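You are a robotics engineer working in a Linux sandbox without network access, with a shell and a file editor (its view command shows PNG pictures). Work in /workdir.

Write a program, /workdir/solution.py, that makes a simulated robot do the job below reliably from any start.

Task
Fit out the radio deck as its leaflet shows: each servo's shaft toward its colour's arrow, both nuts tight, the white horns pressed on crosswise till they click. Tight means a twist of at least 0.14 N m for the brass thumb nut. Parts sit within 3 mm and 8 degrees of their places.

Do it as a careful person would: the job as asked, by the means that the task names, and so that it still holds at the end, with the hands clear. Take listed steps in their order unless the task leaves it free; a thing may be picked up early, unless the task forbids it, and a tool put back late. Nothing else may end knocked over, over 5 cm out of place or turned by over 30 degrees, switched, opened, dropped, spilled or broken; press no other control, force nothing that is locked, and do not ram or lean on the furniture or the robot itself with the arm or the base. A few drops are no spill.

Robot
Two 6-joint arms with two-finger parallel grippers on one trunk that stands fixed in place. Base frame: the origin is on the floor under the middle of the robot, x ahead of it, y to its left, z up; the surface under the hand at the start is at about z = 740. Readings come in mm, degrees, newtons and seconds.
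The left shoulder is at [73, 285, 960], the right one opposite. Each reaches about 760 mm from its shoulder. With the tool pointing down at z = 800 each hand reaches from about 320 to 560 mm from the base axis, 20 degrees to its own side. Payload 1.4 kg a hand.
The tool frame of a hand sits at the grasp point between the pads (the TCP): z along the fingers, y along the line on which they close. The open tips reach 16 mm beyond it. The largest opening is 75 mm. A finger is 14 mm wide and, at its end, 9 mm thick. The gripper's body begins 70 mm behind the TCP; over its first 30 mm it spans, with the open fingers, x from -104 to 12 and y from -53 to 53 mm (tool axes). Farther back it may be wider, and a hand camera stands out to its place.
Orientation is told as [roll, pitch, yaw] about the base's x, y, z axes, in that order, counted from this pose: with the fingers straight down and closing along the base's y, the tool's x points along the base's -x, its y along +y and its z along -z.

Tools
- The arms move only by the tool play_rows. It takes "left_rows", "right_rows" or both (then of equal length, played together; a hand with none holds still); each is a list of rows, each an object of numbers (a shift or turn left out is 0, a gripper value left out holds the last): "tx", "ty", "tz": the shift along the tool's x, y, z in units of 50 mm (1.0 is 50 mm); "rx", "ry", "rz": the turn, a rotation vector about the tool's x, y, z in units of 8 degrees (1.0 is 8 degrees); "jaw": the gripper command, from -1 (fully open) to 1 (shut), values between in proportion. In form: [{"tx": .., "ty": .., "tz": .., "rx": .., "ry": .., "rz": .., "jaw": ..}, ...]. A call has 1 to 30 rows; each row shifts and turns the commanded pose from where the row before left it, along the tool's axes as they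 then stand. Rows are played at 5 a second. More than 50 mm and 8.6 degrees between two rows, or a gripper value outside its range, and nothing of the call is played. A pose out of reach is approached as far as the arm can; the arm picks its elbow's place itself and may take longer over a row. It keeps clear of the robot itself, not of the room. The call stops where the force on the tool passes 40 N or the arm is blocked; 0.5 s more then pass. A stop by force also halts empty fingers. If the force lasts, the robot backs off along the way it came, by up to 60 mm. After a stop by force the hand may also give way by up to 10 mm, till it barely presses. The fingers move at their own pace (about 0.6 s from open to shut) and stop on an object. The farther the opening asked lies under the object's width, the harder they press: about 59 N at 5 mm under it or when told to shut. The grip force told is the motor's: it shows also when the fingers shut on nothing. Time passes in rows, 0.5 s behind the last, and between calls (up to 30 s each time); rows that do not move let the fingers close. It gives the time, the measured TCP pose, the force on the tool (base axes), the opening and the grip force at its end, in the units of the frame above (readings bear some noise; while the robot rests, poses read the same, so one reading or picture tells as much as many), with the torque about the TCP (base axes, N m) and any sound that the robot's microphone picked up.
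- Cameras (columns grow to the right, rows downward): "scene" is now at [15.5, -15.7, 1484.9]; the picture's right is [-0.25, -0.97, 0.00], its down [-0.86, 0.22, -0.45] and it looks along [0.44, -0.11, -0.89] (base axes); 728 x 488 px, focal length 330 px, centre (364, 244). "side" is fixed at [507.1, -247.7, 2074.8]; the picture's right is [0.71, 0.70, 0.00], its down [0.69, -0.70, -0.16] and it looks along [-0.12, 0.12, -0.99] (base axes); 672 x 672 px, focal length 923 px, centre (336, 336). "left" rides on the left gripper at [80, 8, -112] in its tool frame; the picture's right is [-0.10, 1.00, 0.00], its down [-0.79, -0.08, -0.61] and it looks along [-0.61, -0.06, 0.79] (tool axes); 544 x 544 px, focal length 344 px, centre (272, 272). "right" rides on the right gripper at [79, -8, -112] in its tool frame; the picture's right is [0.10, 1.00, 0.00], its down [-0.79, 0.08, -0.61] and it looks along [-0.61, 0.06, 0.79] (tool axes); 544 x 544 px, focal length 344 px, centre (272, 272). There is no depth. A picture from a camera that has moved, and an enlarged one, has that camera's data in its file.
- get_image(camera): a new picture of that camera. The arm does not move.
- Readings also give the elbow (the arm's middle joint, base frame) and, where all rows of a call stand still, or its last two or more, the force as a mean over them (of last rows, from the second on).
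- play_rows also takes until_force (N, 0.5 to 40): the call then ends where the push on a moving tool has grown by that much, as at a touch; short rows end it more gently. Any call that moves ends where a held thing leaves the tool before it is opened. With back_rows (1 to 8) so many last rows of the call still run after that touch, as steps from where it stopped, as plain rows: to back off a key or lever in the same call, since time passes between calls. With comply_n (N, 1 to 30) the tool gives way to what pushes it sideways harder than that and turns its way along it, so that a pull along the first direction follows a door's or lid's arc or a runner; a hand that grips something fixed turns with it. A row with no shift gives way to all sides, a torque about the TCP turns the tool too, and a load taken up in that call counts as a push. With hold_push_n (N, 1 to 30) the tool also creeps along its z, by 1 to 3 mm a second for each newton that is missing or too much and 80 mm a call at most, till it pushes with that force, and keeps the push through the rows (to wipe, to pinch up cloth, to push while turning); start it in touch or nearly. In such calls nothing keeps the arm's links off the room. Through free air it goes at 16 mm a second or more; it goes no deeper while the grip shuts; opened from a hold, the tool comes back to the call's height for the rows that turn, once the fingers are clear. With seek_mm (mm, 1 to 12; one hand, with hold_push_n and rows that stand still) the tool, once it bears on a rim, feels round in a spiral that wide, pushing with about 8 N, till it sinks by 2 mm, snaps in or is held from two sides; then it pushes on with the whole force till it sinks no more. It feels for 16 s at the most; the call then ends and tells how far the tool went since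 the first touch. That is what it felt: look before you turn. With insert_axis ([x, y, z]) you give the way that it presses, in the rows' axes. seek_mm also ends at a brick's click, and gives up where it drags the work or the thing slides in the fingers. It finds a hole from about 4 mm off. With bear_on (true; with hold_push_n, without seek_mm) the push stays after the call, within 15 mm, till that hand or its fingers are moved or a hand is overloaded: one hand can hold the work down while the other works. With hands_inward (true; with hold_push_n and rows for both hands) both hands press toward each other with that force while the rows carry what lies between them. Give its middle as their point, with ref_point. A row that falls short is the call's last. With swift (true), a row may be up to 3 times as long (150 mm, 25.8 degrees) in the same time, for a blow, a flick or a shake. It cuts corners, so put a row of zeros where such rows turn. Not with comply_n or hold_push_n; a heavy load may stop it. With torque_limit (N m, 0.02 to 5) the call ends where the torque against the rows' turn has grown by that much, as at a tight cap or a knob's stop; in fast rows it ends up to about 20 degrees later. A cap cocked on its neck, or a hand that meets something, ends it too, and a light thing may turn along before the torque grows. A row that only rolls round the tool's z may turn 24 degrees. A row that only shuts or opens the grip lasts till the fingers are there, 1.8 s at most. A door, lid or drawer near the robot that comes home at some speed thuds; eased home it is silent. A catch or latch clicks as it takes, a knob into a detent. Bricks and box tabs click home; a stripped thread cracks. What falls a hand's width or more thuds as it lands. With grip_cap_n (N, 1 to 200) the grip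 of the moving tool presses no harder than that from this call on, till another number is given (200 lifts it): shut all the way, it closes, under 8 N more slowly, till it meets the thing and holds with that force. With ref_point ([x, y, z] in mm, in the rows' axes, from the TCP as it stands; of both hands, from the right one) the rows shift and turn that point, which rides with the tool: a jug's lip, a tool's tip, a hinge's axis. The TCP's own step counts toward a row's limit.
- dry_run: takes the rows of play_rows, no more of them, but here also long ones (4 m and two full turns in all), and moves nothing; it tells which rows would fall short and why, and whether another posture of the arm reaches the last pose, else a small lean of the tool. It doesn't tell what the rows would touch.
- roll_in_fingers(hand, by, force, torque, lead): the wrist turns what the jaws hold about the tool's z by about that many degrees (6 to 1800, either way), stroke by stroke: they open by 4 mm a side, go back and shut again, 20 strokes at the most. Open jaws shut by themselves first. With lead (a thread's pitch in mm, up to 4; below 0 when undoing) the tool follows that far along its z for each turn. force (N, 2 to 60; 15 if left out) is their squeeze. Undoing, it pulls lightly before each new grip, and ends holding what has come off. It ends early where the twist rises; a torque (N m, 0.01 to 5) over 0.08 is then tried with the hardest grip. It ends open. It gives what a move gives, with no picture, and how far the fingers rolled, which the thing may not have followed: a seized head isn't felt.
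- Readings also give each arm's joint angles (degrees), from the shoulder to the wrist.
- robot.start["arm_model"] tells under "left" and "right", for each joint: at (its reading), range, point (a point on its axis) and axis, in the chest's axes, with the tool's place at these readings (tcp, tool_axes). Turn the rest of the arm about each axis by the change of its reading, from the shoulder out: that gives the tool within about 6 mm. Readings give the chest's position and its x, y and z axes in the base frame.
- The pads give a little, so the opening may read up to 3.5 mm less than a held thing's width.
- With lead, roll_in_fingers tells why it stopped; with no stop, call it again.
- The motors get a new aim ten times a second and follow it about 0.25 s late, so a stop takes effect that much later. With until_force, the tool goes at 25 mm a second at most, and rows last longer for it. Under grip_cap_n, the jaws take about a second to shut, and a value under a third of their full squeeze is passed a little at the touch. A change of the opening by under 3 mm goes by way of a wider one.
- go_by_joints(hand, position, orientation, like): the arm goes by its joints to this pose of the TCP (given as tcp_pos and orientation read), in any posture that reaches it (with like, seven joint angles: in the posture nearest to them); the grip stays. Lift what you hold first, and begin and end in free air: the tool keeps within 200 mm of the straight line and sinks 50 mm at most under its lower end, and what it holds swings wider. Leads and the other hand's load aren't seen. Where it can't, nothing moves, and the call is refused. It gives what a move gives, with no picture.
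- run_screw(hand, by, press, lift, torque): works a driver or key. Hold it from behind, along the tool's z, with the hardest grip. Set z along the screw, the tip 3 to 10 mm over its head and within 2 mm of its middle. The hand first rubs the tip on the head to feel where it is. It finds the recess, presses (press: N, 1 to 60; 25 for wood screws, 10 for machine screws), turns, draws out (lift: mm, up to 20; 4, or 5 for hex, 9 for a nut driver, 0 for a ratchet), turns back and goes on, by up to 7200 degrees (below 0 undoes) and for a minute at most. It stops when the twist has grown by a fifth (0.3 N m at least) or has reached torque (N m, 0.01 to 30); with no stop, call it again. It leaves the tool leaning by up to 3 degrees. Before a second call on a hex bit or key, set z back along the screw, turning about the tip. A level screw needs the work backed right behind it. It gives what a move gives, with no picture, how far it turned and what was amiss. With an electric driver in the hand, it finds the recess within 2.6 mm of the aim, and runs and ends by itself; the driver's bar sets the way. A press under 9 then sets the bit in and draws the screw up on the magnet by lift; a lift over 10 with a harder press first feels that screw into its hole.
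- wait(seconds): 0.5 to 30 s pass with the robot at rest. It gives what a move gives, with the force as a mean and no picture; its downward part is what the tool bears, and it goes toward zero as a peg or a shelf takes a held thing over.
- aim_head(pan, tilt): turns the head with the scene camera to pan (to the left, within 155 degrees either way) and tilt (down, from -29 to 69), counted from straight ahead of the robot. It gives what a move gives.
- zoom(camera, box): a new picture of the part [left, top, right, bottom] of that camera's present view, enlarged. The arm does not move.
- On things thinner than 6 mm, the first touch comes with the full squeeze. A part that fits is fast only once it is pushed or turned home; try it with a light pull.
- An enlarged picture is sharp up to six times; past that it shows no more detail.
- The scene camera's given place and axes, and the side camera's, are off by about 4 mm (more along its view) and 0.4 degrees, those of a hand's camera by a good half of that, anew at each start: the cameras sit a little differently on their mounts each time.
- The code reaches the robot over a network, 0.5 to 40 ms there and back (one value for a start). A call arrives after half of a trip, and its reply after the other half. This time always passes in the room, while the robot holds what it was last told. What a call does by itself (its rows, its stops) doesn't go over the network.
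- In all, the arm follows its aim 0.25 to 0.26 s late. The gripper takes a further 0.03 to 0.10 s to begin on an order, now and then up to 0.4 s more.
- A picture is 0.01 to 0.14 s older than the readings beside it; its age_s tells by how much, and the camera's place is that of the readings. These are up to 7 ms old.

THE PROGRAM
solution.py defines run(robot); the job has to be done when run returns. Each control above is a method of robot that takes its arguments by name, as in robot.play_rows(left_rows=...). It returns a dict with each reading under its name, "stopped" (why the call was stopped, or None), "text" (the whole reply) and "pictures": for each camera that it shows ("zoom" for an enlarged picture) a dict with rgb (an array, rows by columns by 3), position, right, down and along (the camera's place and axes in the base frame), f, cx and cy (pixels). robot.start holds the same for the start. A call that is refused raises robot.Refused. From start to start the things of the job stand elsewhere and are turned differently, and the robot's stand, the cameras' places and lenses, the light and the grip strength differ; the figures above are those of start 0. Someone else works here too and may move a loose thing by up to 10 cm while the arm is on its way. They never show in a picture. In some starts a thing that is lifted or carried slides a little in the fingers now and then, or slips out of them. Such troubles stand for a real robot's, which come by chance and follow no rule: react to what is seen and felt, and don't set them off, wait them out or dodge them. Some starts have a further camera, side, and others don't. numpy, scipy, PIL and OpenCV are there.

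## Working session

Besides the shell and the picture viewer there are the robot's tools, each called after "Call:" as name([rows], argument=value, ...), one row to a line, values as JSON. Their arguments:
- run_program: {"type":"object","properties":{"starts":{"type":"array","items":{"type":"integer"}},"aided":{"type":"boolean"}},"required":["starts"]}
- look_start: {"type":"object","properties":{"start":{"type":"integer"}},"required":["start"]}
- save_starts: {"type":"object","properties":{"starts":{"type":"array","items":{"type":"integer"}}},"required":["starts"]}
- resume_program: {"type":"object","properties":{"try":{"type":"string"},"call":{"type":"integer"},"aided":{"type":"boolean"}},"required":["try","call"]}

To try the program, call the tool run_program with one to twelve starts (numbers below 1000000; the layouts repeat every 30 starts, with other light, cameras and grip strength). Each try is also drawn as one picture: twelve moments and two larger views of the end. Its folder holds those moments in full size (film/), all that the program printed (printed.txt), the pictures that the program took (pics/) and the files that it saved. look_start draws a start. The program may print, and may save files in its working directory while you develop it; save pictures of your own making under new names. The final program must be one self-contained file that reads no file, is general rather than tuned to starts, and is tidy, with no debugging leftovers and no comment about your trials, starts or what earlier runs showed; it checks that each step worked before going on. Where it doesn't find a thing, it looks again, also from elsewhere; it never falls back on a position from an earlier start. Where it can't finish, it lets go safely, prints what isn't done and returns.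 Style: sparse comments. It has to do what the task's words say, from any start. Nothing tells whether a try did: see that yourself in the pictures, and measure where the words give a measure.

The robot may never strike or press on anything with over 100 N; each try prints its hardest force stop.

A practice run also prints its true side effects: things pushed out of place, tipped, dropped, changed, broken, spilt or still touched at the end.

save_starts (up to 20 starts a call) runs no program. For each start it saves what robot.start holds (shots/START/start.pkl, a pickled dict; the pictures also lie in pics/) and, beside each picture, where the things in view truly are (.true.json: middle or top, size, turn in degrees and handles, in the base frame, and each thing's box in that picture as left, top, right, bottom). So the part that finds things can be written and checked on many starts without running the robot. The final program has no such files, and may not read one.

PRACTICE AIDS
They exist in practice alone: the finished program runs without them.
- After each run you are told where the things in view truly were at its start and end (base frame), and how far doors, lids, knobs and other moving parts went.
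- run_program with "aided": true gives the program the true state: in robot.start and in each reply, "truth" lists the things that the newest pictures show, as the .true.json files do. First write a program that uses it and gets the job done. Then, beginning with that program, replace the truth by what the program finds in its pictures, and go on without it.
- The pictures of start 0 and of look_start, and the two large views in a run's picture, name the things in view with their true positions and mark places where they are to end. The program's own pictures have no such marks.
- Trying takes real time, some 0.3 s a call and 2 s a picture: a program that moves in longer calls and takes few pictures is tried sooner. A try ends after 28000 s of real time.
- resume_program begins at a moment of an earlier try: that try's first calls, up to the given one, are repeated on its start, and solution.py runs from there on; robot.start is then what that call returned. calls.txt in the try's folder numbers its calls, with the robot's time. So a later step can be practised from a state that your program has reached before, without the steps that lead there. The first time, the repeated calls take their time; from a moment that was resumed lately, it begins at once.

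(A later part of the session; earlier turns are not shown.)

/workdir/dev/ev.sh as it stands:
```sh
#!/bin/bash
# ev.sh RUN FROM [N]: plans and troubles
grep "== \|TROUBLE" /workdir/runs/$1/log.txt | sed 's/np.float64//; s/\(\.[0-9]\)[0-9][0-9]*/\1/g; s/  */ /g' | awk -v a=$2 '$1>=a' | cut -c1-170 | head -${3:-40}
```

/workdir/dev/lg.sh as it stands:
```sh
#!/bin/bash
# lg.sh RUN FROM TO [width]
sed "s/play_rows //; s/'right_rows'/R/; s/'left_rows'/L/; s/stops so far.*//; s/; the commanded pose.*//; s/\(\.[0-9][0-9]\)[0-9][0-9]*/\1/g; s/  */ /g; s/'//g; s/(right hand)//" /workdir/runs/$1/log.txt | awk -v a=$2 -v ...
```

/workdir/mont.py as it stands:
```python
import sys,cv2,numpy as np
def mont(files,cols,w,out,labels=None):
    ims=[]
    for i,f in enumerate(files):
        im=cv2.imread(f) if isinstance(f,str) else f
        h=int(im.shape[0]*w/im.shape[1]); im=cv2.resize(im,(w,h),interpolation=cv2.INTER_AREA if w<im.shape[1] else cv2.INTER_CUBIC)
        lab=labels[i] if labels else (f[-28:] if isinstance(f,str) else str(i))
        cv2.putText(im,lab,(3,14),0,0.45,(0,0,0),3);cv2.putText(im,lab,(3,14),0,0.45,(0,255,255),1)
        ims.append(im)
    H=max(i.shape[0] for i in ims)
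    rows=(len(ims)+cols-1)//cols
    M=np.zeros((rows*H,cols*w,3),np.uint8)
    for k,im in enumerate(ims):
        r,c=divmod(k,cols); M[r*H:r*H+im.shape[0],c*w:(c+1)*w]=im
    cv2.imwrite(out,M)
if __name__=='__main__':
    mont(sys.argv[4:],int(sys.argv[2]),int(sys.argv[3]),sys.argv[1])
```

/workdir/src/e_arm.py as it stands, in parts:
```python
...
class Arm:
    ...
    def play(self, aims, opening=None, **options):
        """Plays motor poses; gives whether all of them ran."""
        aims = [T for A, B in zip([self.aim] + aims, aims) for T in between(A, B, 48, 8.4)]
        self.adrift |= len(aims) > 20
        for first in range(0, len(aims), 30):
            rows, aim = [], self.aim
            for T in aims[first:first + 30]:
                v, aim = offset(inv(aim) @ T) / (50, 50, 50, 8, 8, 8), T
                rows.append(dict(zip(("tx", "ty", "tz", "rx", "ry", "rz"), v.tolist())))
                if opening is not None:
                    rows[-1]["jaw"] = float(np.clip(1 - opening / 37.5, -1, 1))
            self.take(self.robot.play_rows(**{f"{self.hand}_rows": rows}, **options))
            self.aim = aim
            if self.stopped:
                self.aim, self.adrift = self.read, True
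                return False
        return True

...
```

```bash
cd /workdir; cat src/h_bench.py; cat src/f_room.py
```

```text
# ---------------------------------------------------------------- planning and moving about

CRUISE = TABLE + 150
HANDICAP = {"right": 0, "left": 3}
PARKED = {"right": np.array([5.0, -35, 75, 75, 0, 0]), "left": np.array([25.0, -35, 75, 75, 0, 0])}
RELEASES = [(abs(roll) / 6 + abs(lean) / 12, turn(X, roll) @ turn(Y, -lean) @ DOWN)
            for lean in range(-45, 65, 5) for roll in (0, -20, 20, -48, 48) if not roll or abs(lean) in (0, 20)]


def joint_path(hand, A, B):
    a, b = joints(hand, A), joints(hand, B)
    n = int(np.ceil(max(np.abs(b - a).max() / 7, 1)))
    while True:
        path = [forward(hand, q) for q in np.linspace(a, b, n + 1)]
        steps = np.array([offset(inv(P) @ Q) for P, Q in zip(path, path[1:])])
        if norm(steps[:, :3]).max() < 30 and norm(steps[:, 3:]).max() < 7.5:
            return path[1:]
        n += 1 + n // 5


def paced(path, mm, degrees):
    """The same path, without its first pose, in even steps no longer than these."""
    fine = [path[0]] + [T for A, B in zip(path, path[1:] or path) for T in between(A, B, mm / 4, degrees / 4)]
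    steps = np.array([offset(inv(A) @ B) for A, B in zip(fine, fine[1:])])
    gone = np.cumsum(np.maximum(norm(steps[:, :3]) / mm, norm(steps[:, 3:]) / degrees))
    return [fine[k + 1] for k in np.searchsorted(gone, np.arange(1, gone[-1]))] + [path[-1]]


def above(T, z):
    return raised(T, max(0.0, z - T[2, 3]))


def fall(kind, grasp, R):
    """How far a part must be dropped for a hand that is slanted by R to stay off the table."""
    T = kind.laid(R @ grasp.tool[:3, :3].T, np.zeros(3)) @ grasp.tool
    finger = FINGER_WIRE + (0, grasp.width / 2 + 5, 0)
    return max(0, 9 - apply(T, HAND_WIRE)[:, 2].min(), 1 - apply(T, [finger, finger * (1, -1, 1)])[..., 2].min())


def tumbles(kind, grasp):
    """(cost, R): the slants of the hand in which a part so held can be let go, to rest as near upright as may be."""
    for extra, R in RELEASES:
        turned = R @ grasp.tool[:3, :3].T
        if (teeter := kind.teeter(turned)) < 0.55 and (drop := fall(kind, grasp, R)) < 20:
            yield extra + 35 * teeter ** 2 + drop / 3 + 30 * (1 - kind.upside(turned)[2]), R


def fingertips(P, R):
    """The pose in which the shut fingers, turned by R, touch the point P from above."""
    corners = np.c_[rect(11, 5, -0.6), [16] * 4] @ R.T
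    return frame(P - corners[corners[:, 2] < corners[:, 2].min() + 0.5].mean(0), R)


def cheapest(plans):
    return min(plans, key=lambda plan: plan[0])


class Bench:
    """What is known of the workplace, and safe ways through it."""

    def __init__(self, robot):
        self.robot = robot
        self.arms = [Arm(robot, "right"), Arm(robot, "left")]
        self.room = self.deck = self.lost = None
        self.parts, self.failed, self.deck_lost = [], [], False

    def loose(self):
        return [part for part in self.parts if not part.fitted and all(part is not arm.part for arm in self.arms)]

    def things(self, *without):
        things = [] if self.deck is None else [*((solid, self.room) for solid in FITTINGS),
                                               *((solid, self.deck) for solid in DECK_BULK)]
        carried = [arm.part for arm in self.arms]
        return things + [(solid, part.pose) for part in self.parts if part not in (*without, *carried)
                         for solid in part.kind.bulk]

    def obstacles(self, *without):
        walls = [] if self.deck is None else [(solid, self.room) for solid in WALLS]
        return Obstacles(STAND + [(SURFACE, flat(z=TABLE))] + walls, self.things(*without))

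    @staticmethod
    def gaps(arm, T, opening, obstacles):
        """The room around the fingers and around the rest; the robot shuns its own body by the motors' readings."""
        checks = [(obstacles, T)] + ([(BODY, arm.command(T))] if T[0, 3] < 310 else [])
        fingers = min(things.finger_gap(P, opening) for things, P in checks)
        return fingers, min(things.arm_gap(arm.hand, P) for things, P in checks) if fingers > -3 else fingers

    def strain(self, arm, T, opening, obstacles, slack=0.0):
        """How awkward it is to bring the hand down to T."""
        room = leeway(joints(arm.hand, T)) + slack
        if room < 2 or leeway(joints(arm.hand, above(T, CRUISE))) + slack < 0:
            return np.inf
        fingers, rest = np.add(self.gaps(arm, raised(T, 2), opening, obstacles), (slack / 3, slack))
        if fingers < 1.2 or rest < -1:
            return np.inf
        return max(0, 10 - room) / 3 + max(0, 3.5 - fingers) * 2 + max(0, 15 - rest) ** 2 / 10

    def route(self, arm, T, opening):
        """Up, across and down. A load stays low, so that it has not far to fall."""
        start, obstacles, hand = arm.pose, self.obstacles(), arm.hand
        level, load = CRUISE, np.zeros((1, 3))
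        if arm.part is not None:
            load = apply(arm.held, arm.part.kind.wire)
            hang = max(P[2, 3] - apply(P, load)[:, 2].min() for P in (start, T))
            level = TABLE + hang + 12 + max([10] + [part.kind.height(part.pose) for part in self.loose()])

        def gap(P):
            return min(14, *self.gaps(arm, P, opening, obstacles), obstacles.gap(apply(P, load)).min())

        def clear_height(P):
            best = gap(P), P[2, 3]
            for Q in (raised(P, lift) for lift in range(12, 130, 12)):
                if best[0] < 14 and leeway(joints(hand, Q)) > -3 and (room := gap(Q)) > min(best[0] + 2, 13.9):
                    best = room, Q[2, 3]
            return best[1]

        inward = np.array([380.0, 0.35 * BASE[hand][1], 0.0])
        best = -np.inf, None
        for pulls in (*itertools.product((0, 0.25), repeat=2), *itertools.product((0.1, 0.6), repeat=2)):
            A, B = above(start, level), above(T, level)
            A2, B2 = (shifted(P, (inward - P[:3, 3]) * (pull, pull, 0)) for P, pull in zip((A, B), pulls))
            if min(leeway(joints(hand, P)) for P in (A2, B2)) < -3:
                continue
            path = [above(P, level) for P in [A] + between(A, A2, 25) + joint_path(hand, A2, B2) + between(B2, B, 25)]
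            path = [above(P, z) for P, z in zip(path, maximum_filter1d([clear_height(P) for P in path], 3))]
            path = [forward(hand, np.clip(joints(hand, P), LOWEST, HIGHEST)) for P in path]
            gaps = [gap(P) for P in path]
            worth = min(gaps) - min(12, gaps[0], gaps[-1]) - 1e-3 * len(path)
            if worth > best[0]:
                best = worth, path
            if worth > -1:
                break
        if best[1] is None:
            raise Trouble("no way for the arm")
        path = paced([start, *best[1], T], *((35, 7) if arm.part is None else (16, 5)))
        return path[:-2] + paced([start, *path][-3:], 12, 4)

    def travel(self, arm, T, opening=None):
        for other in self.arms:
            if other is not arm:
                self.park(other)
        arm.parked = False
        arm.sync()
        arm.follow(self.route(arm, T, max(arm.width, opening or 0)), opening)

    def park(self, arm):
        if not arm.parked:
            arm.follow(self.route(arm, forward(arm.hand, PARKED[arm.hand]), arm.width))
            arm.parked = True

    def riders(self, part):
        """The smaller parts that lie on this one."""
        return [other for other in self.loose() if other.kind.radius < part.kind.radius
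                and other.middle[2] > part.middle[2] - 3 and norm(other.middle - part.middle) < part.kind.radius + 25
                and min(solid.gap(apply(inv(part.pose), np.r_[other.middle[:2], part.middle[2]])) for solid in part.kind.bulk) < 5]

    def doubt(self, T):
        """Poses of the hand that have failed are shunned."""
        return sum(5 / (1 + norm(offset(inv(T) @ other)) / 15) for other in self.failed)

    def ways_to_take(self, arm, part, grasps, limit):
        obstacles = self.obstacles(part, *self.riders(part))
        for grasp in grasps:
            if grasp.cost + HANDICAP[arm.hand] > limit():
                return
            T = part.pose @ grasp.entry
            cost, opening = min((self.strain(arm, T, grasp.span + play, obstacles) + extra, grasp.span + play)
                                for play, extra in ((14, 0), (7, 1)))
            if cost < np.inf:
                view = np.linspace(part.middle, (T @ arm.mount)[:3, 3] + 20 * Z, 20)[2:]
                cost += self.doubt(T) + 10 * (obstacles.gap(view).min() < 0)
                yield cost + grasp.cost + HANDICAP[arm.hand], grasp, opening

    def plan_direct(self, part, goals):
        """The cheapest (cost, arm, grasp, opening, goal) that takes the part straight to a goal."""
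        best, obstacles, known = [np.inf], self.obstacles(part), {}
        grasps = [grasp for grasp in part.kind.grasps if grasp.plain and part.upright]
        for arm in self.arms:
            for cost, grasp, opening in self.ways_to_take(arm, part, grasps, lambda: best[0]):
                for goal in goals:
                    T = goal @ grasp.tool
                    key = arm.hand, *T[:3].round(1).ravel(), grasp.width
                    if key not in known:
                        twist = abs(joints(arm.hand, T)[5]) / 120
                        known[key] = self.strain(arm, T, grasp.width + 5, obstacles) + twist
                    best = cheapest([best, [cost + known[key] + part.kind.clumsiness(grasp), arm, grasp, opening, goal]])
        return best

    def plan_take(self, part):
        best, grasps = [np.inf], part.grasps
        for arm in self.arms:
            for cost, grasp, opening in self.ways_to_take(arm, part, grasps, lambda: best[0]):
                if cost < best[0]:
                    best = [cost, arm, grasp, opening]
        return best

    def free_spots(self, part):
        """Places on the table with room around them, the roomy and handy ones first."""
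        (x0, y0), (x1, y1) = WORK_AREA + np.outer((1, -1), (1, 1)) * (part.kind.radius + 20)
        grid = apply(self.room, [(x, y, 0) for x in np.arange(x0, x1, 15) for y in np.arange(y0, y1, 15)])
        points = self.obstacles(part).points
        room = np.array([norm(points[:, :2] - p[:2]).min() for p in grid]) - part.kind.radius
        on_deck = DECK_BULK[0].gap(apply(inv(self.deck), grid + (0, 0, 3))) < 0
        worth = np.minimum(room, 45) - norm(grid[:, :2] - (420, -150)) / 15
        return [grid[i] for i in np.argsort(-worth) if room[i] > 10 and not on_deck[i]]

    def ways_on(self, part, R, goals):
        """The best few (cost, arm, grasp) for a part that rests turned by R: straight to a goal, or else to turn it over."""
        kind, obstacles = part.kind, self.obstacles(part)
        if R[2, 2] > 0.99:
            ways = [(min(self.strain(arm, goal @ grasp.tool, grasp.width + 5, obstacles) for goal in goals[::1 + len(goals) // 9])
                     + kind.clumsiness(grasp), arm, grasp)
                    for arm in self.arms for grasp in kind.grasps if grasp.plain and grasp.lean % 10 == 0]
        else:
            ways = [(cheapest([(99,), *tumbles(kind, grasp)])[0], arm, grasp)
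                    for grasp in kind.lying_grasps(frame(R=R)) for arm in self.arms]
        ways = [(min(99, cost + grasp.cost + HANDICAP[arm.hand]), arm, grasp) for cost, arm, grasp in ways]
        return sorted(ways, key=lambda way: way[0])[:8] or [(99, None, None)]

    def plan_rest(self, arm, part, grasp, R, spots, onward):
        """The cheapest (cost, pose) to put a part down, turned by R and about the upright, where it is easily taken again."""
        kind, obstacles, best = part.kind, self.obstacles(part), (np.inf, None)
        rise, settled = fall(kind, grasp, R @ grasp.tool[:3, :3]) * Z * (R[2, 2] < 1), kind.settled(R)
        for (rank, spot), yaw in itertools.product(enumerate(spots[:12] + spots[12:400:8]), range(0, 360, 30)):
            if rank / 5 + onward[0][0] > best[0]:
                break
            P = kind.laid(turn(Z, yaw) @ R, spot + rise)
            cost = rank / 5 + self.strain(arm, P @ grasp.tool, grasp.width + 10, obstacles)
            if cost + onward[0][0] < best[0]:
                Q = kind.laid(turn(Z, yaw) @ settled, spot)
                cost += min([110] + [extra + self.strain(other, Q @ again.tool, again.width + 14, obstacles)
                                    + max(0, 25 - leeway(joints(other.hand, Q @ again.tool))) / 20
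                                    + self.doubt(Q @ again.tool)
                                    for extra, other, again in onward if again])
                best = cheapest([best, (cost, P)])
        return best

    def plan_relay(self, part, goals):
        """The cheapest (cost, way to take, pose) to bring a part to where it is handy, and a lying one nearer to upright."""
        if part.upright:
            cost, *way = self.plan_take(part)
            options = [(cost, way, np.eye(3))] if way else []
        else:
            grasps = part.grasps
            options = [(cost + extra, (arm, grasp, opening), R @ grasp.tool[:3, :3].T) for arm in self.arms
                       for cost, grasp, opening in self.ways_to_take(arm, part, grasps, lambda: np.inf)
                       for extra, R in tumbles(part.kind, grasp)]
        spots, best, onward, weighed = self.free_spots(part), (np.inf, None, None), {}, set()
        for cost, way, R in sorted(options, key=lambda option: option[0])[:100]:
            up, slant = tuple(part.kind.upside(R).round(2)), (way[0].hand, *(R @ way[1].tool[:3, :3])[2].round(2))
            if up not in onward:
                onward[up] = self.ways_on(part, part.kind.settled(R), goals)
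            if (up, slant) not in weighed and cost + onward[up][0][0] + 2 < best[0]:
                weighed.add((up, slant))
                more, pose = self.plan_rest(way[0], part, way[1], R, spots, onward[up])
                best = cheapest([best, (cost + more, way, pose)])
        return best


# ---------------------------------------------------------------- keeping clear

def wire(solid, spacing=5.0):
    return np.vstack([np.linspace(a, b, int(norm(b - a) / spacing) + 2) for a, b, _, _ in solid.edges])


FINGER = Solid([(x, y, z) for z, back, thick in ((16, -7, 4), (-54, -74, 27), (-87, -97, 27))
                for x in (back, 6.5) for y in (0, thick)])
HAND = [block(107, 84, -92, -54, -45.5), block(30, 30, -128, -96, 82)]
FINGER_WIRE, HAND_WIRE = wire(FINGER, 6), np.vstack([wire(solid, 25) for solid in HAND])
WRIST_WIRE = np.array([(x, y, z) for x in (30, 92) for y, z in disc(34, n=10)])


def arm_points(hand, q):
    """Points and radii that cover the arm behind its fingers."""
    elbow, wrist, tool = links(hand, q)
    balls = np.vstack([apply(tool, [(-TOOL[0], 0, z) for z in (-110, -140, -170)]),
                       np.linspace(apply(wrist, (0, 0, WRIST)), elbow, 6)])
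    points = np.vstack([apply(tool, HAND_WIRE), apply(wrist, WRIST_WIRE)])
    return np.vstack([balls, points]), np.r_[[31] * 3, [40] * 6, np.zeros(len(points))]


class Obstacles:
    def __init__(self, walls, things):
        """Both are lists of (solid, pose); only things are small enough to poke into the hand."""
        planes = [np.c_[n := solid.planes[:, :3] @ T[:3, :3].T, solid.planes[:, 3] - n @ T[:3, 3]]
                  for solid, T in walls + things]
        self.planes = np.vstack(planes)
        self.firsts = np.cumsum([0] + [len(p) for p in planes[:-1]])
        self.points = np.vstack([apply(T, wire(solid)) for solid, T in things] + [np.zeros((1, 3))])

    def gap(self, P):
        return np.maximum.reduceat(P @ self.planes[:, :3].T + self.planes[:, 3], self.firsts, axis=1).min(1)

    def near(self, T):
        return apply(inv(T), self.points[norm(self.points - T[:3, 3]) < 170])

    def finger_gap(self, T, opening):
        finger, near = FINGER_WIRE + (0, opening / 2, 0), self.near(T)
        near[:, 1] = np.abs(near[:, 1]) - opening / 2
        return np.r_[self.gap(apply(T, np.vstack([finger, finger * (1, -1, 1)]))), FINGER.gap(near)].min()

    def arm_gap(self, hand, T):
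        (P, radii), near = arm_points(hand, joints(hand, T)), self.near(T)
        return np.concatenate([self.gap(P) - radii, *(solid.gap(near) for solid in HAND)]).min()


STAND = [(block(334, 894, 768, 857), frame()),
         *[(prism(disc(64, *base[:2], 12), 850, 1010), frame()) for base in BASE.values()]]
BODY = Obstacles(STAND, [])

# The workplace, counted from the horn holder's foot.
SURFACE = block(4000, 4000, -100, 0)
WALLS = [block(4000, 500, -100, 2000, y=-345 - 250),
         Solid([(x, y, z) for x, z in ((40, 0), (230, 270), (600, 270), (600, 0)) for y in (-900, 900)]),
         block(500, 4000, -100, 2000, x=230 + 250)]
FITTINGS = [block(36, 170, 0, 12), *[block(4, 4, 12, 17.5, y=y) for y in (-60, 0, 60)],
            block(100, 100, 0, 12, -190, 340), block(64, 64, 0, 100, -190, 340), block(24, 190, 95, 112, -190, 350),
            block(38, 38, 100, 154, -190, 340), block(50, 210, 0, 40, -25, 330)]
WORK_AREA = np.array([[-345, -350], [33, 280]])

DECK_BULK = [block(224, 130, 0, 9), block(210, 120, 9, DECK_TOP),
             *[block(5, 5, DECK_TOP, STUD_TOP, BED_X, y) for y in (-STUD_Y, STUD_Y)],
             *[block(55, 31, DECK_TOP, DECK_TOP + 6, BED_X, y) for y in (-BED_Y, BED_Y)]]
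```

```bash
cd /workdir; grep -h "out of reach" runs/032_start153/log.txt | head -3 | cut -d']' -f5- | cut -c1-300; grep -c "out of reach" runs/032_*/log.txt runs/031_*/log.txt | tr '\n' ' '; echo; grep -h "out of reach" runs/032_start1{69,73,79}/log.txt | sed "s/play_rows//" | cut -c1-330 | awk 'NR%6==1' | head -12; cat src/d_kin.py
```

```text
 w 39.4 0.1 right hand out of reach, approached as far as the arm can: row 13 (row 13: the arm would meet the robot's body; short by 13.0 mm and 0.0 degrees)
 w 33.5 0.0 right hand out of reach, approached as far as the arm can: row 4 (row 4: the arm would meet the robot's body; short by 8.0 mm and 0.0 degrees)
 w 47.4 0.0 right hand out of reach, approached as far as the arm can: row 3 (row 3: the arm would meet the robot's body; short by 9.0 mm and 0.0 degrees)
runs/032_start150/log.txt:0 runs/032_start153/log.txt:149 runs/032_start154/log.txt:0 runs/032_start156/log.txt:0 runs/032_start159/log.txt:0 runs/032_start161/log.txt:0 runs/032_start165/log.txt:0 runs/032_start169/log.txt:0 runs/032_start171/log.txt:0 runs/032_start173/log.txt:0 runs/032_start174/log.txt:0 runs/032_start179/log.txt:0 runs/031_start122/log.txt:0 runs/031_start125/log.txt:0 runs/031_start128/log.txt:0 runs/031_start130/log.txt:0 runs/031_start132/log.txt:0 runs/031_start134/log.txt:0 runs/031_start137/log.txt:0 runs/031_start138/log.txt:0 runs/031_start142/log.txt:0 runs/031_start145/log.txt:0 runs/031_start146/log.txt:0 runs/031_start148/log.txt:0 


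# ---------------------------------------------------------------- arm geometry

BASE = {"right": np.array([60.0, -300.0, 960.0]), "left": np.array([60.0, 300.0, 960.0])}
SHOULDER, UPPER, FORE, CRANK, WRIST = 20.0, 264.0, 252.3, 13.76, 73.9
TOOL = np.array([43.8, 0.0, 166.5])
LOWEST = np.array([-148, -88, CRANK + 12, -88, -88, -118])
HIGHEST = np.array([148, 118, 175, 88, 88, 118])


def links(hand, q):
    """Elbow, wrist and tool for joint angles counted as on the right arm, the fifth from its middle."""
    a, b = np.radians([q[1], q[1] + q[2] - CRANK])
    plane = turn((0, 0, 1), q[0])
    elbow = BASE[hand] + plane @ [SHOULDER + UPPER * np.sin(a), 0, UPPER * np.cos(a)]
    W = plane @ turn((0, 1, 0), q[1] + q[2] + q[3] - 180)
    wrist = elbow + plane @ [FORE * np.sin(b), 0, FORE * np.cos(b)] - WRIST * W[:, 2]
    R = W @ turn((1, 0, 0), -q[4]) @ turn((0, 0, 1), -q[5]) @ DOWN
    return elbow, frame(wrist, W), frame(wrist + R @ TOOL, R)


def forward(hand, q):
    return links(hand, q)[2]


def leeway(q):
    """Degrees to the nearest joint stop or to the stretched elbow; below zero out of reach."""
    return min((q - LOWEST).min(), (HIGHEST - q).min())


def joints(hand, T):
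    """Joint angles for one pose or a stack of poses."""
    R = T[..., :3, :3]
    w = T[..., :3, 3] - R @ TOOL - BASE[hand]
    q1 = np.arctan2(w[..., 1], w[..., 0])
    out = np.stack([np.cos(q1), np.sin(q1), 0 * q1], -1)
    side = np.stack([-np.sin(q1), np.cos(q1), 0 * q1], -1)
    z = R[..., 2]
    pitch = np.arctan2(-(z * out).sum(-1), -z[..., 2])
    q5 = -np.arcsin(np.clip((z * side).sum(-1), -1, 1))
    q6 = np.arctan2((R[..., 0] * side).sum(-1), (R[..., 1] * side).sum(-1))
    r = (w * out).sum(-1) - SHOULDER + WRIST * np.sin(pitch)
    h = w[..., 2] + WRIST * np.cos(pitch)
    bend = np.arccos(np.clip((r * r + h * h - UPPER ** 2 - FORE ** 2) / (2 * UPPER * FORE), -1, 1))
    q2 = np.arctan2(r, h) - np.arctan2(FORE * np.sin(bend), UPPER + FORE * np.cos(bend))
    q3 = bend + np.radians(CRANK)
    return np.degrees(np.stack([q1, q2, q3, np.pi + pitch - q2 - q3, q5, q6], -1))
```

```bash
cd /workdir; for s in 156 161 171; do echo "#### $s"; dev/ev.sh 032_start$s $( [ $s = 156 ] && echo 170 || ([ $s = 161 ] && echo 790 || echo 330) ) 32 | cut -c1-150; done; echo "### 179"; dev/ev.sh 032_start179 850 60 | cut -c1-150
```

```text
#### 156
170 == plan red servo 7.3 ('right', 40, 25, (54.0)) [ 467.5 82.1 740. -0. -0. -163.5]
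170 == by relay 3.0
170 == relay red servo left 20 0 True [ 467.5 82.1 740. -0. -0. -163.5] [ 413.9 23.3 740. -0. -0. -120. ]
215 == plan red servo 0.2 ('right', 20, 0, (34.0)) [ 414.3 23.6 740. -0. -0. -119.8]
253 == plan receiver 27.6 ('right', 48, 45, (62.0)) [ 644.6 -390.3 740. 0. 0. 40.9]
253 == by relay 18.7
253 == relay receiver right 24 0 False [ 644.6 -390.3 740. 0. 0. 40.9] [397.3 21.7 740. 0. 0. 0. ]
267 TROUBLE the fingers did not close on the receiver
269 == plan receiver 28.5 ('right', 48, 50, (62.0)) [ 643.5 -391.1 740. 0. 0. 40.4]
269 == by relay 20.4
269 == relay receiver right 24 10 False [ 643.5 -391.1 740. 0. 0. 40.4] [427.3 21.7 740. 0. 0. 30. ]
283 TROUBLE the fingers did not close on the receiver
285 == plan receiver inf [] [ 656.8 -409.9 740. -0. 0. 38.2]
285 == by relay 28.5
285 == relay receiver right 48 50 False [ 656.8 -409.9 740. -0. 0. 38.2] [412.3 21.7 740. 0. 0. 60. ]
288 TROUBLE there is less room at the receiver than it seemed
290 == plan receiver inf [] [ 672.6 -428.5 740. -0. 0. 13.5]
290 == by relay inf
290 TROUBLE the receiver cannot be reached
#### 161
816 == plan horn inf [] [ 471.4 -463.6 740. -0. 0. 30. ]
816 == by relay 15.9
816 == relay horn right 12.2 45 False [ 471.4 -463.6 740. -0. 0. 30. ] [ 399.7 -150.2 740. -0. -0. -120. ]
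827 TROUBLE the fingers did not close on the horn
829 == plan horn inf [] [ 471.3 -462.2 740. -0. 0. 31.3]
829 == by relay 18.6
829 == relay horn right 12.2 -30 False [ 471.3 -462.2 740. -0. 0. 31.3] [ 399.7 -150.2 740. 0. 0. 90. ]
834 TROUBLE the horn is not where it was
873 == plan horn inf [] [ 461.1 -479.3 740. -0. -0. -53.2]
873 == by relay 30.8
873 == relay horn right 12.2 50 False [ 461.1 -479.3 740. -0. -0. -53.2] [ 399.7 -150.2 740. 0. 0. 60. ]
883 TROUBLE the fingers did not close on the horn
885 == plan horn inf [] [ 461.4 -476.9 740. -0. -0. -53.5]
885 == by relay 27.7
885 == relay horn right 12.2 -35 False [ 461.4 -476.9 740. -0. -0. -53.5] [ 399.7 -150.2 740. 0. 0. 90. ]
890 TROUBLE there is less room at the horn than it seemed
892 == plan horn inf [] [ 468.4 -487.4 740. -0. -0. -49.1]
892 == by relay 51.2
892 == relay horn right 12.2 -38 False [ 468.4 -487.4 740. -0. -0. -49.1] [ 399.7 -150.2 740. 0. 0. 90. ]
905 TROUBLE the fingers did not close on the horn
907 == plan horn inf [] [ 467.5 -487.6 740. -0. -0. -49.1]
907 == by relay 56.5
907 == relay horn right 12.2 -38 False [ 467.5 -487.6 740. -0. -0. -49.1] [ 399.7 -150.2 740. 0. 0. 90. ]
910 TROUBLE the horn is not where it was
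#### 171
358 == plan nut 0.0 ('right', 21.4, 0, (35.4)) [ 557.8 -309.7 740. 0. 0. 5.6]
396 == strokes right 32 180.0
471 == plan nut 54.0 ('right', 21.4, -35, (28.4)) [ 287.8 -465.2 740. 0. 0. -6.7]
471 == by relay 12.6
471 == relay nut right 21.4 -30 False [ 287.8 -465.2 740. 0. 0. -6.7] [ 458.6 -152.7 740. 0. 0. 90. ]
485 TROUBLE the fingers did not close on the nut
487 == plan nut 45.2 ('right', 21.4, -35, (35.4)) [ 285.2 -466.1 740. 0. 0. -15.3]
487 == by relay 17.1
487 == relay nut right 21.4 -30 False [ 285.2 -466.1 740. 0. 0. -15.3] [ 458.6 -167.7 740. -0. -0. -120. ]
491 TROUBLE the nut is not where it was
500 == plan nut inf [] [ 261.5 -481.7 740. 0. 0. -5.9]
500 == by relay inf
500 TROUBLE the nut cannot be reached
509 == plan nut inf [] [ 262. -480.9 740. 0. 0. -8.1]
509 == by relay 43.4
509 == relay nut right 21.4 50 False [ 262. -480.9 740. 0. 0. -8.1] [ 458.6 -152.7 740. 0. 0. 180. ]
519 TROUBLE the fingers did not close on the nut
521 == plan nut 97.4 ('right', 21.4, 50, (35.4)) [ 259.9 -478.7 740. -0. 0. -14.7]
521 == by relay 38.2
521 == relay nut right 21.4 50 False [ 259.9 -478.7 740. -0. 0. -14.7] [ 458.6 -152.7 740. 0. 0. 180. ]
524 TROUBLE there is less room at the nut than it seemed
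526 == plan nut inf [] [ 258.5 -490.3 740. -0. 0. -6. ]
526 == by relay inf
526 TROUBLE the nut cannot be reached
608 == plan nut inf [] [ 261.6 -491.6 750.7 1.5 -110.1 -141. ]
608 == by relay inf
608 TROUBLE the nut cannot be reached
### 179
1295 == strokes right 33 180.0
1430 == strokes right 5 160.0
1446 == plan horn 0.2 ('right', 36, 0, (50.0)) [ 348.3 -231.2 740. -0. 0. -25.2]
1477 == plan horn 3.6 ('left', 36, 5, (50.0)) [480.9 39.2 740. -0. 0. -28.2]
1530 == plan horn inf [] [ 476.4 -237.5 749.5 -56.8 -170.8 0. ]
1530 == by relay 64.3
1530 == relay horn right 11.4 45 True [ 476.4 -237.5 749.5 -56.8 -170.8 0. ] [ 391.4 -163.8 752.6 -100. 0. -0. ]
1567 == plan horn inf [] [ 393.4 -166.1 746.1 1.5 -126.6 -126.6]
1567 == by relay 16.3
1567 == relay horn right 36 -30 True [ 393.4 -166.1 746.1 1.5 -126.6 -126.6] [ 391.4 -158.2 742. -0. -23.5 -178.5]
1580 TROUBLE the right arm was stopped on its way
1616 == plan horn inf [] [ 393.5 -172.8 746.2 -10.1 122.1 126.4]
1616 == by relay 19.1
1616 == relay horn right 36 -30 True [ 393.5 -172.8 746.2 -10.1 122.1 126.4] [ 390.5 -154.7 743.8 12.4 4.5 22.4]
```

```bash
cd /workdir; dev/lg.sh 032_start156 253 290 130; awk '$1>=253 && $1<=288' runs/032_start156/moves.txt | cut -c1-130
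```

```text
253 sight deck 0.96 [-0.7 -0.4 0.8 0.1 0.3 -0.2]
253 sight red servo 0.93 [ 0.5 -0.2 0.8 -1.3 -0. 0.2]
253 fitted red servo 0.93 [ 0.5 -0.2 0.8 -1.3 -0. 0.2]
253 == plan receiver 27.66 (right, 48, 45, np.float64(62.0)) [ 644.6 -390.3 740. 0. 0. 40.9]
253 == by relay 18.79
253 == relay receiver right 24 0 False [ 644.6 -390.3 740. 0. 0. 40.9] [397.3 21.7 740. 0. 0. 0. ]
256 sight receiver 0.99 [-1. 0.3 1.7 -0.8 -0.3 -0.5]
258 sight receiver 1.00 [-0.4 -0.2 0.6 -1. 0. -0. ]
266 at [ 0.8 -1.3 -1.9 0.2 0.3 -0.1]
267 {R: 1, grip_cap_n: 200} [626.0, -395.3, 777.9] [-36.8, 1.1, 39.4] F [1.4, 1.1, 0.1] T [-0.02, -0.02, 0.0] w 0.0 40.1
267 TROUBLE the fingers did not close on the receiver
267 Setback: the fingers did not close on the receiver.
269 == plan receiver 28.59 (right, 48, 50, np.float64(62.0)) [ 643.5 -391.1 740. 0. 0. 40.4]
269 == by relay 20.41
269 == relay receiver right 24 10 False [ 643.5 -391.1 740. 0. 0. 40.4] [427.3 21.7 740. 0. 0. 30. ]
272 sight receiver 1.00 [ -0.6 -22.2 2. -1. -0.4 -1.9]
274 sight receiver 1.00 [-1.5 -0.7 -0. -1. -0. -0.2]
282 at [-1.2 -1.2 -1.9 0.1 0. -0.2]
283 {R: 1, grip_cap_n: 200} [662.4, -396.7, 778.4] [-37.0, -7.3, 43.2] F [2.6, 0.1, 0.0] T [-0.06, -0.06, 0.0] w 0.1 40.0
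283 TROUBLE the fingers did not close on the receiver
283 Setback: the fingers did not close on the receiver.
285 == plan receiver inf [] [ 656.8 -409.9 740. -0. 0. 38.2]
285 == by relay 28.56
285 == relay receiver right 48 50 False [ 656.8 -409.9 740. -0. 0. 38.2] [412.3 21.7 740. 0. 0. 60. ]
288 sight receiver 0.76 [ 0.9 -24.4 0.9 0.9 0.7 -24.8]
288 TROUBLE there is less room at the receiver than it seemed
288 Setback: there is less room at the receiver than it seemed.
290 == plan receiver inf [] [ 672.6 -428.5 740. -0. 0. 13.5]
290 == by relay inf
290 TROUBLE the receiver cannot be reached
290 Setback: the receiver cannot be reached.
254 r 18 [ 629.3 -390.9  812.9] aim-read [-1.2 -1.6 -3.5] [ 0.1  0.5 -0.1] Fz 1.1 Tz 0.0 w 34.5
255 r 1 [ 629.7 -390.7  813.3] aim-read [-1.6 -1.8 -3.8] [ 0.1  0.6 -0.2] Fz 0.7 Tz 0.0 w 34.5
257 r 3 [ 626.3 -394.   796.5] aim-read [-0.9 -0.7 -1.2] [0.  0.2 0.2] Fz -0.4 Tz -0.01 w 34.5
259 r 4 [ 628.  -393.5  778.4] aim-read [-2.1 -0.4 -5.8] [-0.1  0.1  0.3] Fz -0.4 Tz 0.01 w 34.5
260 r 1 [ 628.1 -393.4  775.3] aim-read [-2.8 -0.4 -5.7] [-0.2  0.1  0.4] Fz 0.6 Tz -0.01 w 34.5
261 r 1 [ 626.4 -393.6  770.4] aim-read [-1.6 -0.1 -3.8] [-0.1 -0.   0.4] Fz 0.6 Tz 0.05 w 34.5
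262 r 1 [ 626.4 -391.7  770.4] aim-read [-1.4 -1.8 -6.5] [-0.3  0.   0.4] Fz 1.8 Tz 0.05 w 34.5
263 r 1 [ 626.  -393.3  769.8] aim-read [-0.7 -0.9 -8.5] [-0.5 -0.2  0.4] Fz 2.9 Tz 0.03 w 34.5
264 r 1 [ 625.8 -394.   769.4] aim-read [-0.  -0.2 -9.6] [-0.5 -0.4  0.5] Fz 2.3 Tz 0.05 w 34.5
265 r 1 [ 625.9 -394.1  769.4] aim-read [  0.4   0.3 -10. ] [-0.4 -0.5  0.4] Fz 2.9 Tz 0.06 w 34.5
266 r 1 [ 626.2 -393.7  770.1] aim-read [-0.4 -0.4 -1.7] [-0.2 -0.1  0.1] Fz 1.4 Tz 0.02 w 34.5
267 r 1 [ 631.9 -394.8  777.1] aim-read [-6.1  0.6 -8.6] [-1.6  0.4 -0.3] Fz 0.1 Tz 0.0 w 0.0
268 r 1 [ 630.  -394.5  774.3] aim-read [-4.2  0.3 -5.8] [-1.   0.4 -0.2] Fz 0.1 Tz -0.02 w 8.2
269 r 9 [ 629.2 -394.4  885.8] aim-read [0.8 0.  4.1] [ 0.5 -0.3  0.4] Fz -1.2 Tz 0.01 w 8.2
270 r 8 [ 648.2 -376.3  815.2] aim-read [-0.9  0.3 -4.8] [-0.2  0.  -0.3] Fz 1.0 Tz -0.01 w 33.8
271 r 1 [ 648.1 -376.2  815.2] aim-read [-0.8  0.2 -4.8] [-0.2  0.  -0.3] Fz 0.5 Tz 0.0 w 33.8
273 r 5 [ 661.6 -391.6  796.9] aim-read [-0.5 -1.7 -1.4] [-0.1  0.2  0.2] Fz 1.6 Tz 0.01 w 33.8
275 r 4 [ 662.3 -394.6  777.3] aim-read [-1.7 -2.  -4.3] [-0.3  0.4  0.3] Fz -1.4 Tz 0.07 w 33.8
276 r 1 [ 661.8 -394.6  774.1] aim-read [-1.7 -2.1 -4.1] [-0.2  0.6  0.3] Fz 0.9 Tz 0.02 w 33.8
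277 r 1 [ 661.4 -394.6  770.2] aim-read [-1.7 -2.3 -3.3] [-0.2  0.4  0.4] Fz 0.1 Tz 0.01 w 33.8
278 r 1 [ 661.5 -394.6  770.2] aim-read [-1.9 -2.4 -5.2] [-0.1  0.4  0.5] Fz 2.6 Tz 0.01 w 33.8
279 r 1 [ 661.3 -394.9  769.9] aim-read [-1.8 -2.3 -6.8] [-0.1  0.4  0.5] Fz 3.7 Tz 0.03 w 33.8
280 r 1 [ 661.3 -394.6  769.7] aim-read [-1.9 -2.6 -8.2] [-0.1  0.4  0.6] Fz 4.5 Tz 0.02 w 33.8
281 r 1 [ 661.6 -395.   770.7] aim-read [ -2.3  -2.3 -10.6] [-0.2  0.4  0.6] Fz 3.3 Tz -0.01 w 33.8
282 r 1 [ 661.7 -394.2  770.7] aim-read [-0.1 -0.8 -1. ] [ 0.  -0.   0.1] Fz -0.4 Tz -0.04 w 33.8
283 r 1 [ 668.3 -396.1  778.8] aim-read [-6.8  1.  -8.9] [-1.6  0.5 -0.1] Fz 0.0 Tz 0.0 w 0.1
284 r 1 [ 661.6 -396.2  771. ] aim-read [ 0.   1.1 -1.3] [-0.5 -0.4  0.4] Fz 0.2 Tz -0.02 w 7.7
285 r 9 [ 660.8 -396.3  883.3] aim-read [0.8 0.1 6.6] [ 0.6 -0.2  0.2] Fz -0.8 Tz 0.0 w 7.7
286 r 19 [ 655.6 -402.6  815.3] aim-read [-2.4 -0.5 -5.1] [ 0.5  0.2 -0.1] Fz 0.1 Tz 0.03 w 56.6
287 r 1 [ 655.1 -402.3  814.7] aim-read [-1.9 -0.8 -4.5] [ 0.5  0.3 -0. ] Fz 0.6 Tz 0.01 w 56.6
```

```bash
cd /workdir; ls runs/032_start156/dbg | grep jpg | awk -F. '$1>=253 && $1<=290' | tr '\n' ' '; python mont.py tmp/a.png 3 500 $(ls runs/032_start156/dbg/*.jpg | awk -F'[/.]' '$4>=253 && $4<=290' | head -6)
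```

```text
253.jpg 256.jpg 258.jpg 272.jpg 274.jpg 288.jpg 
```

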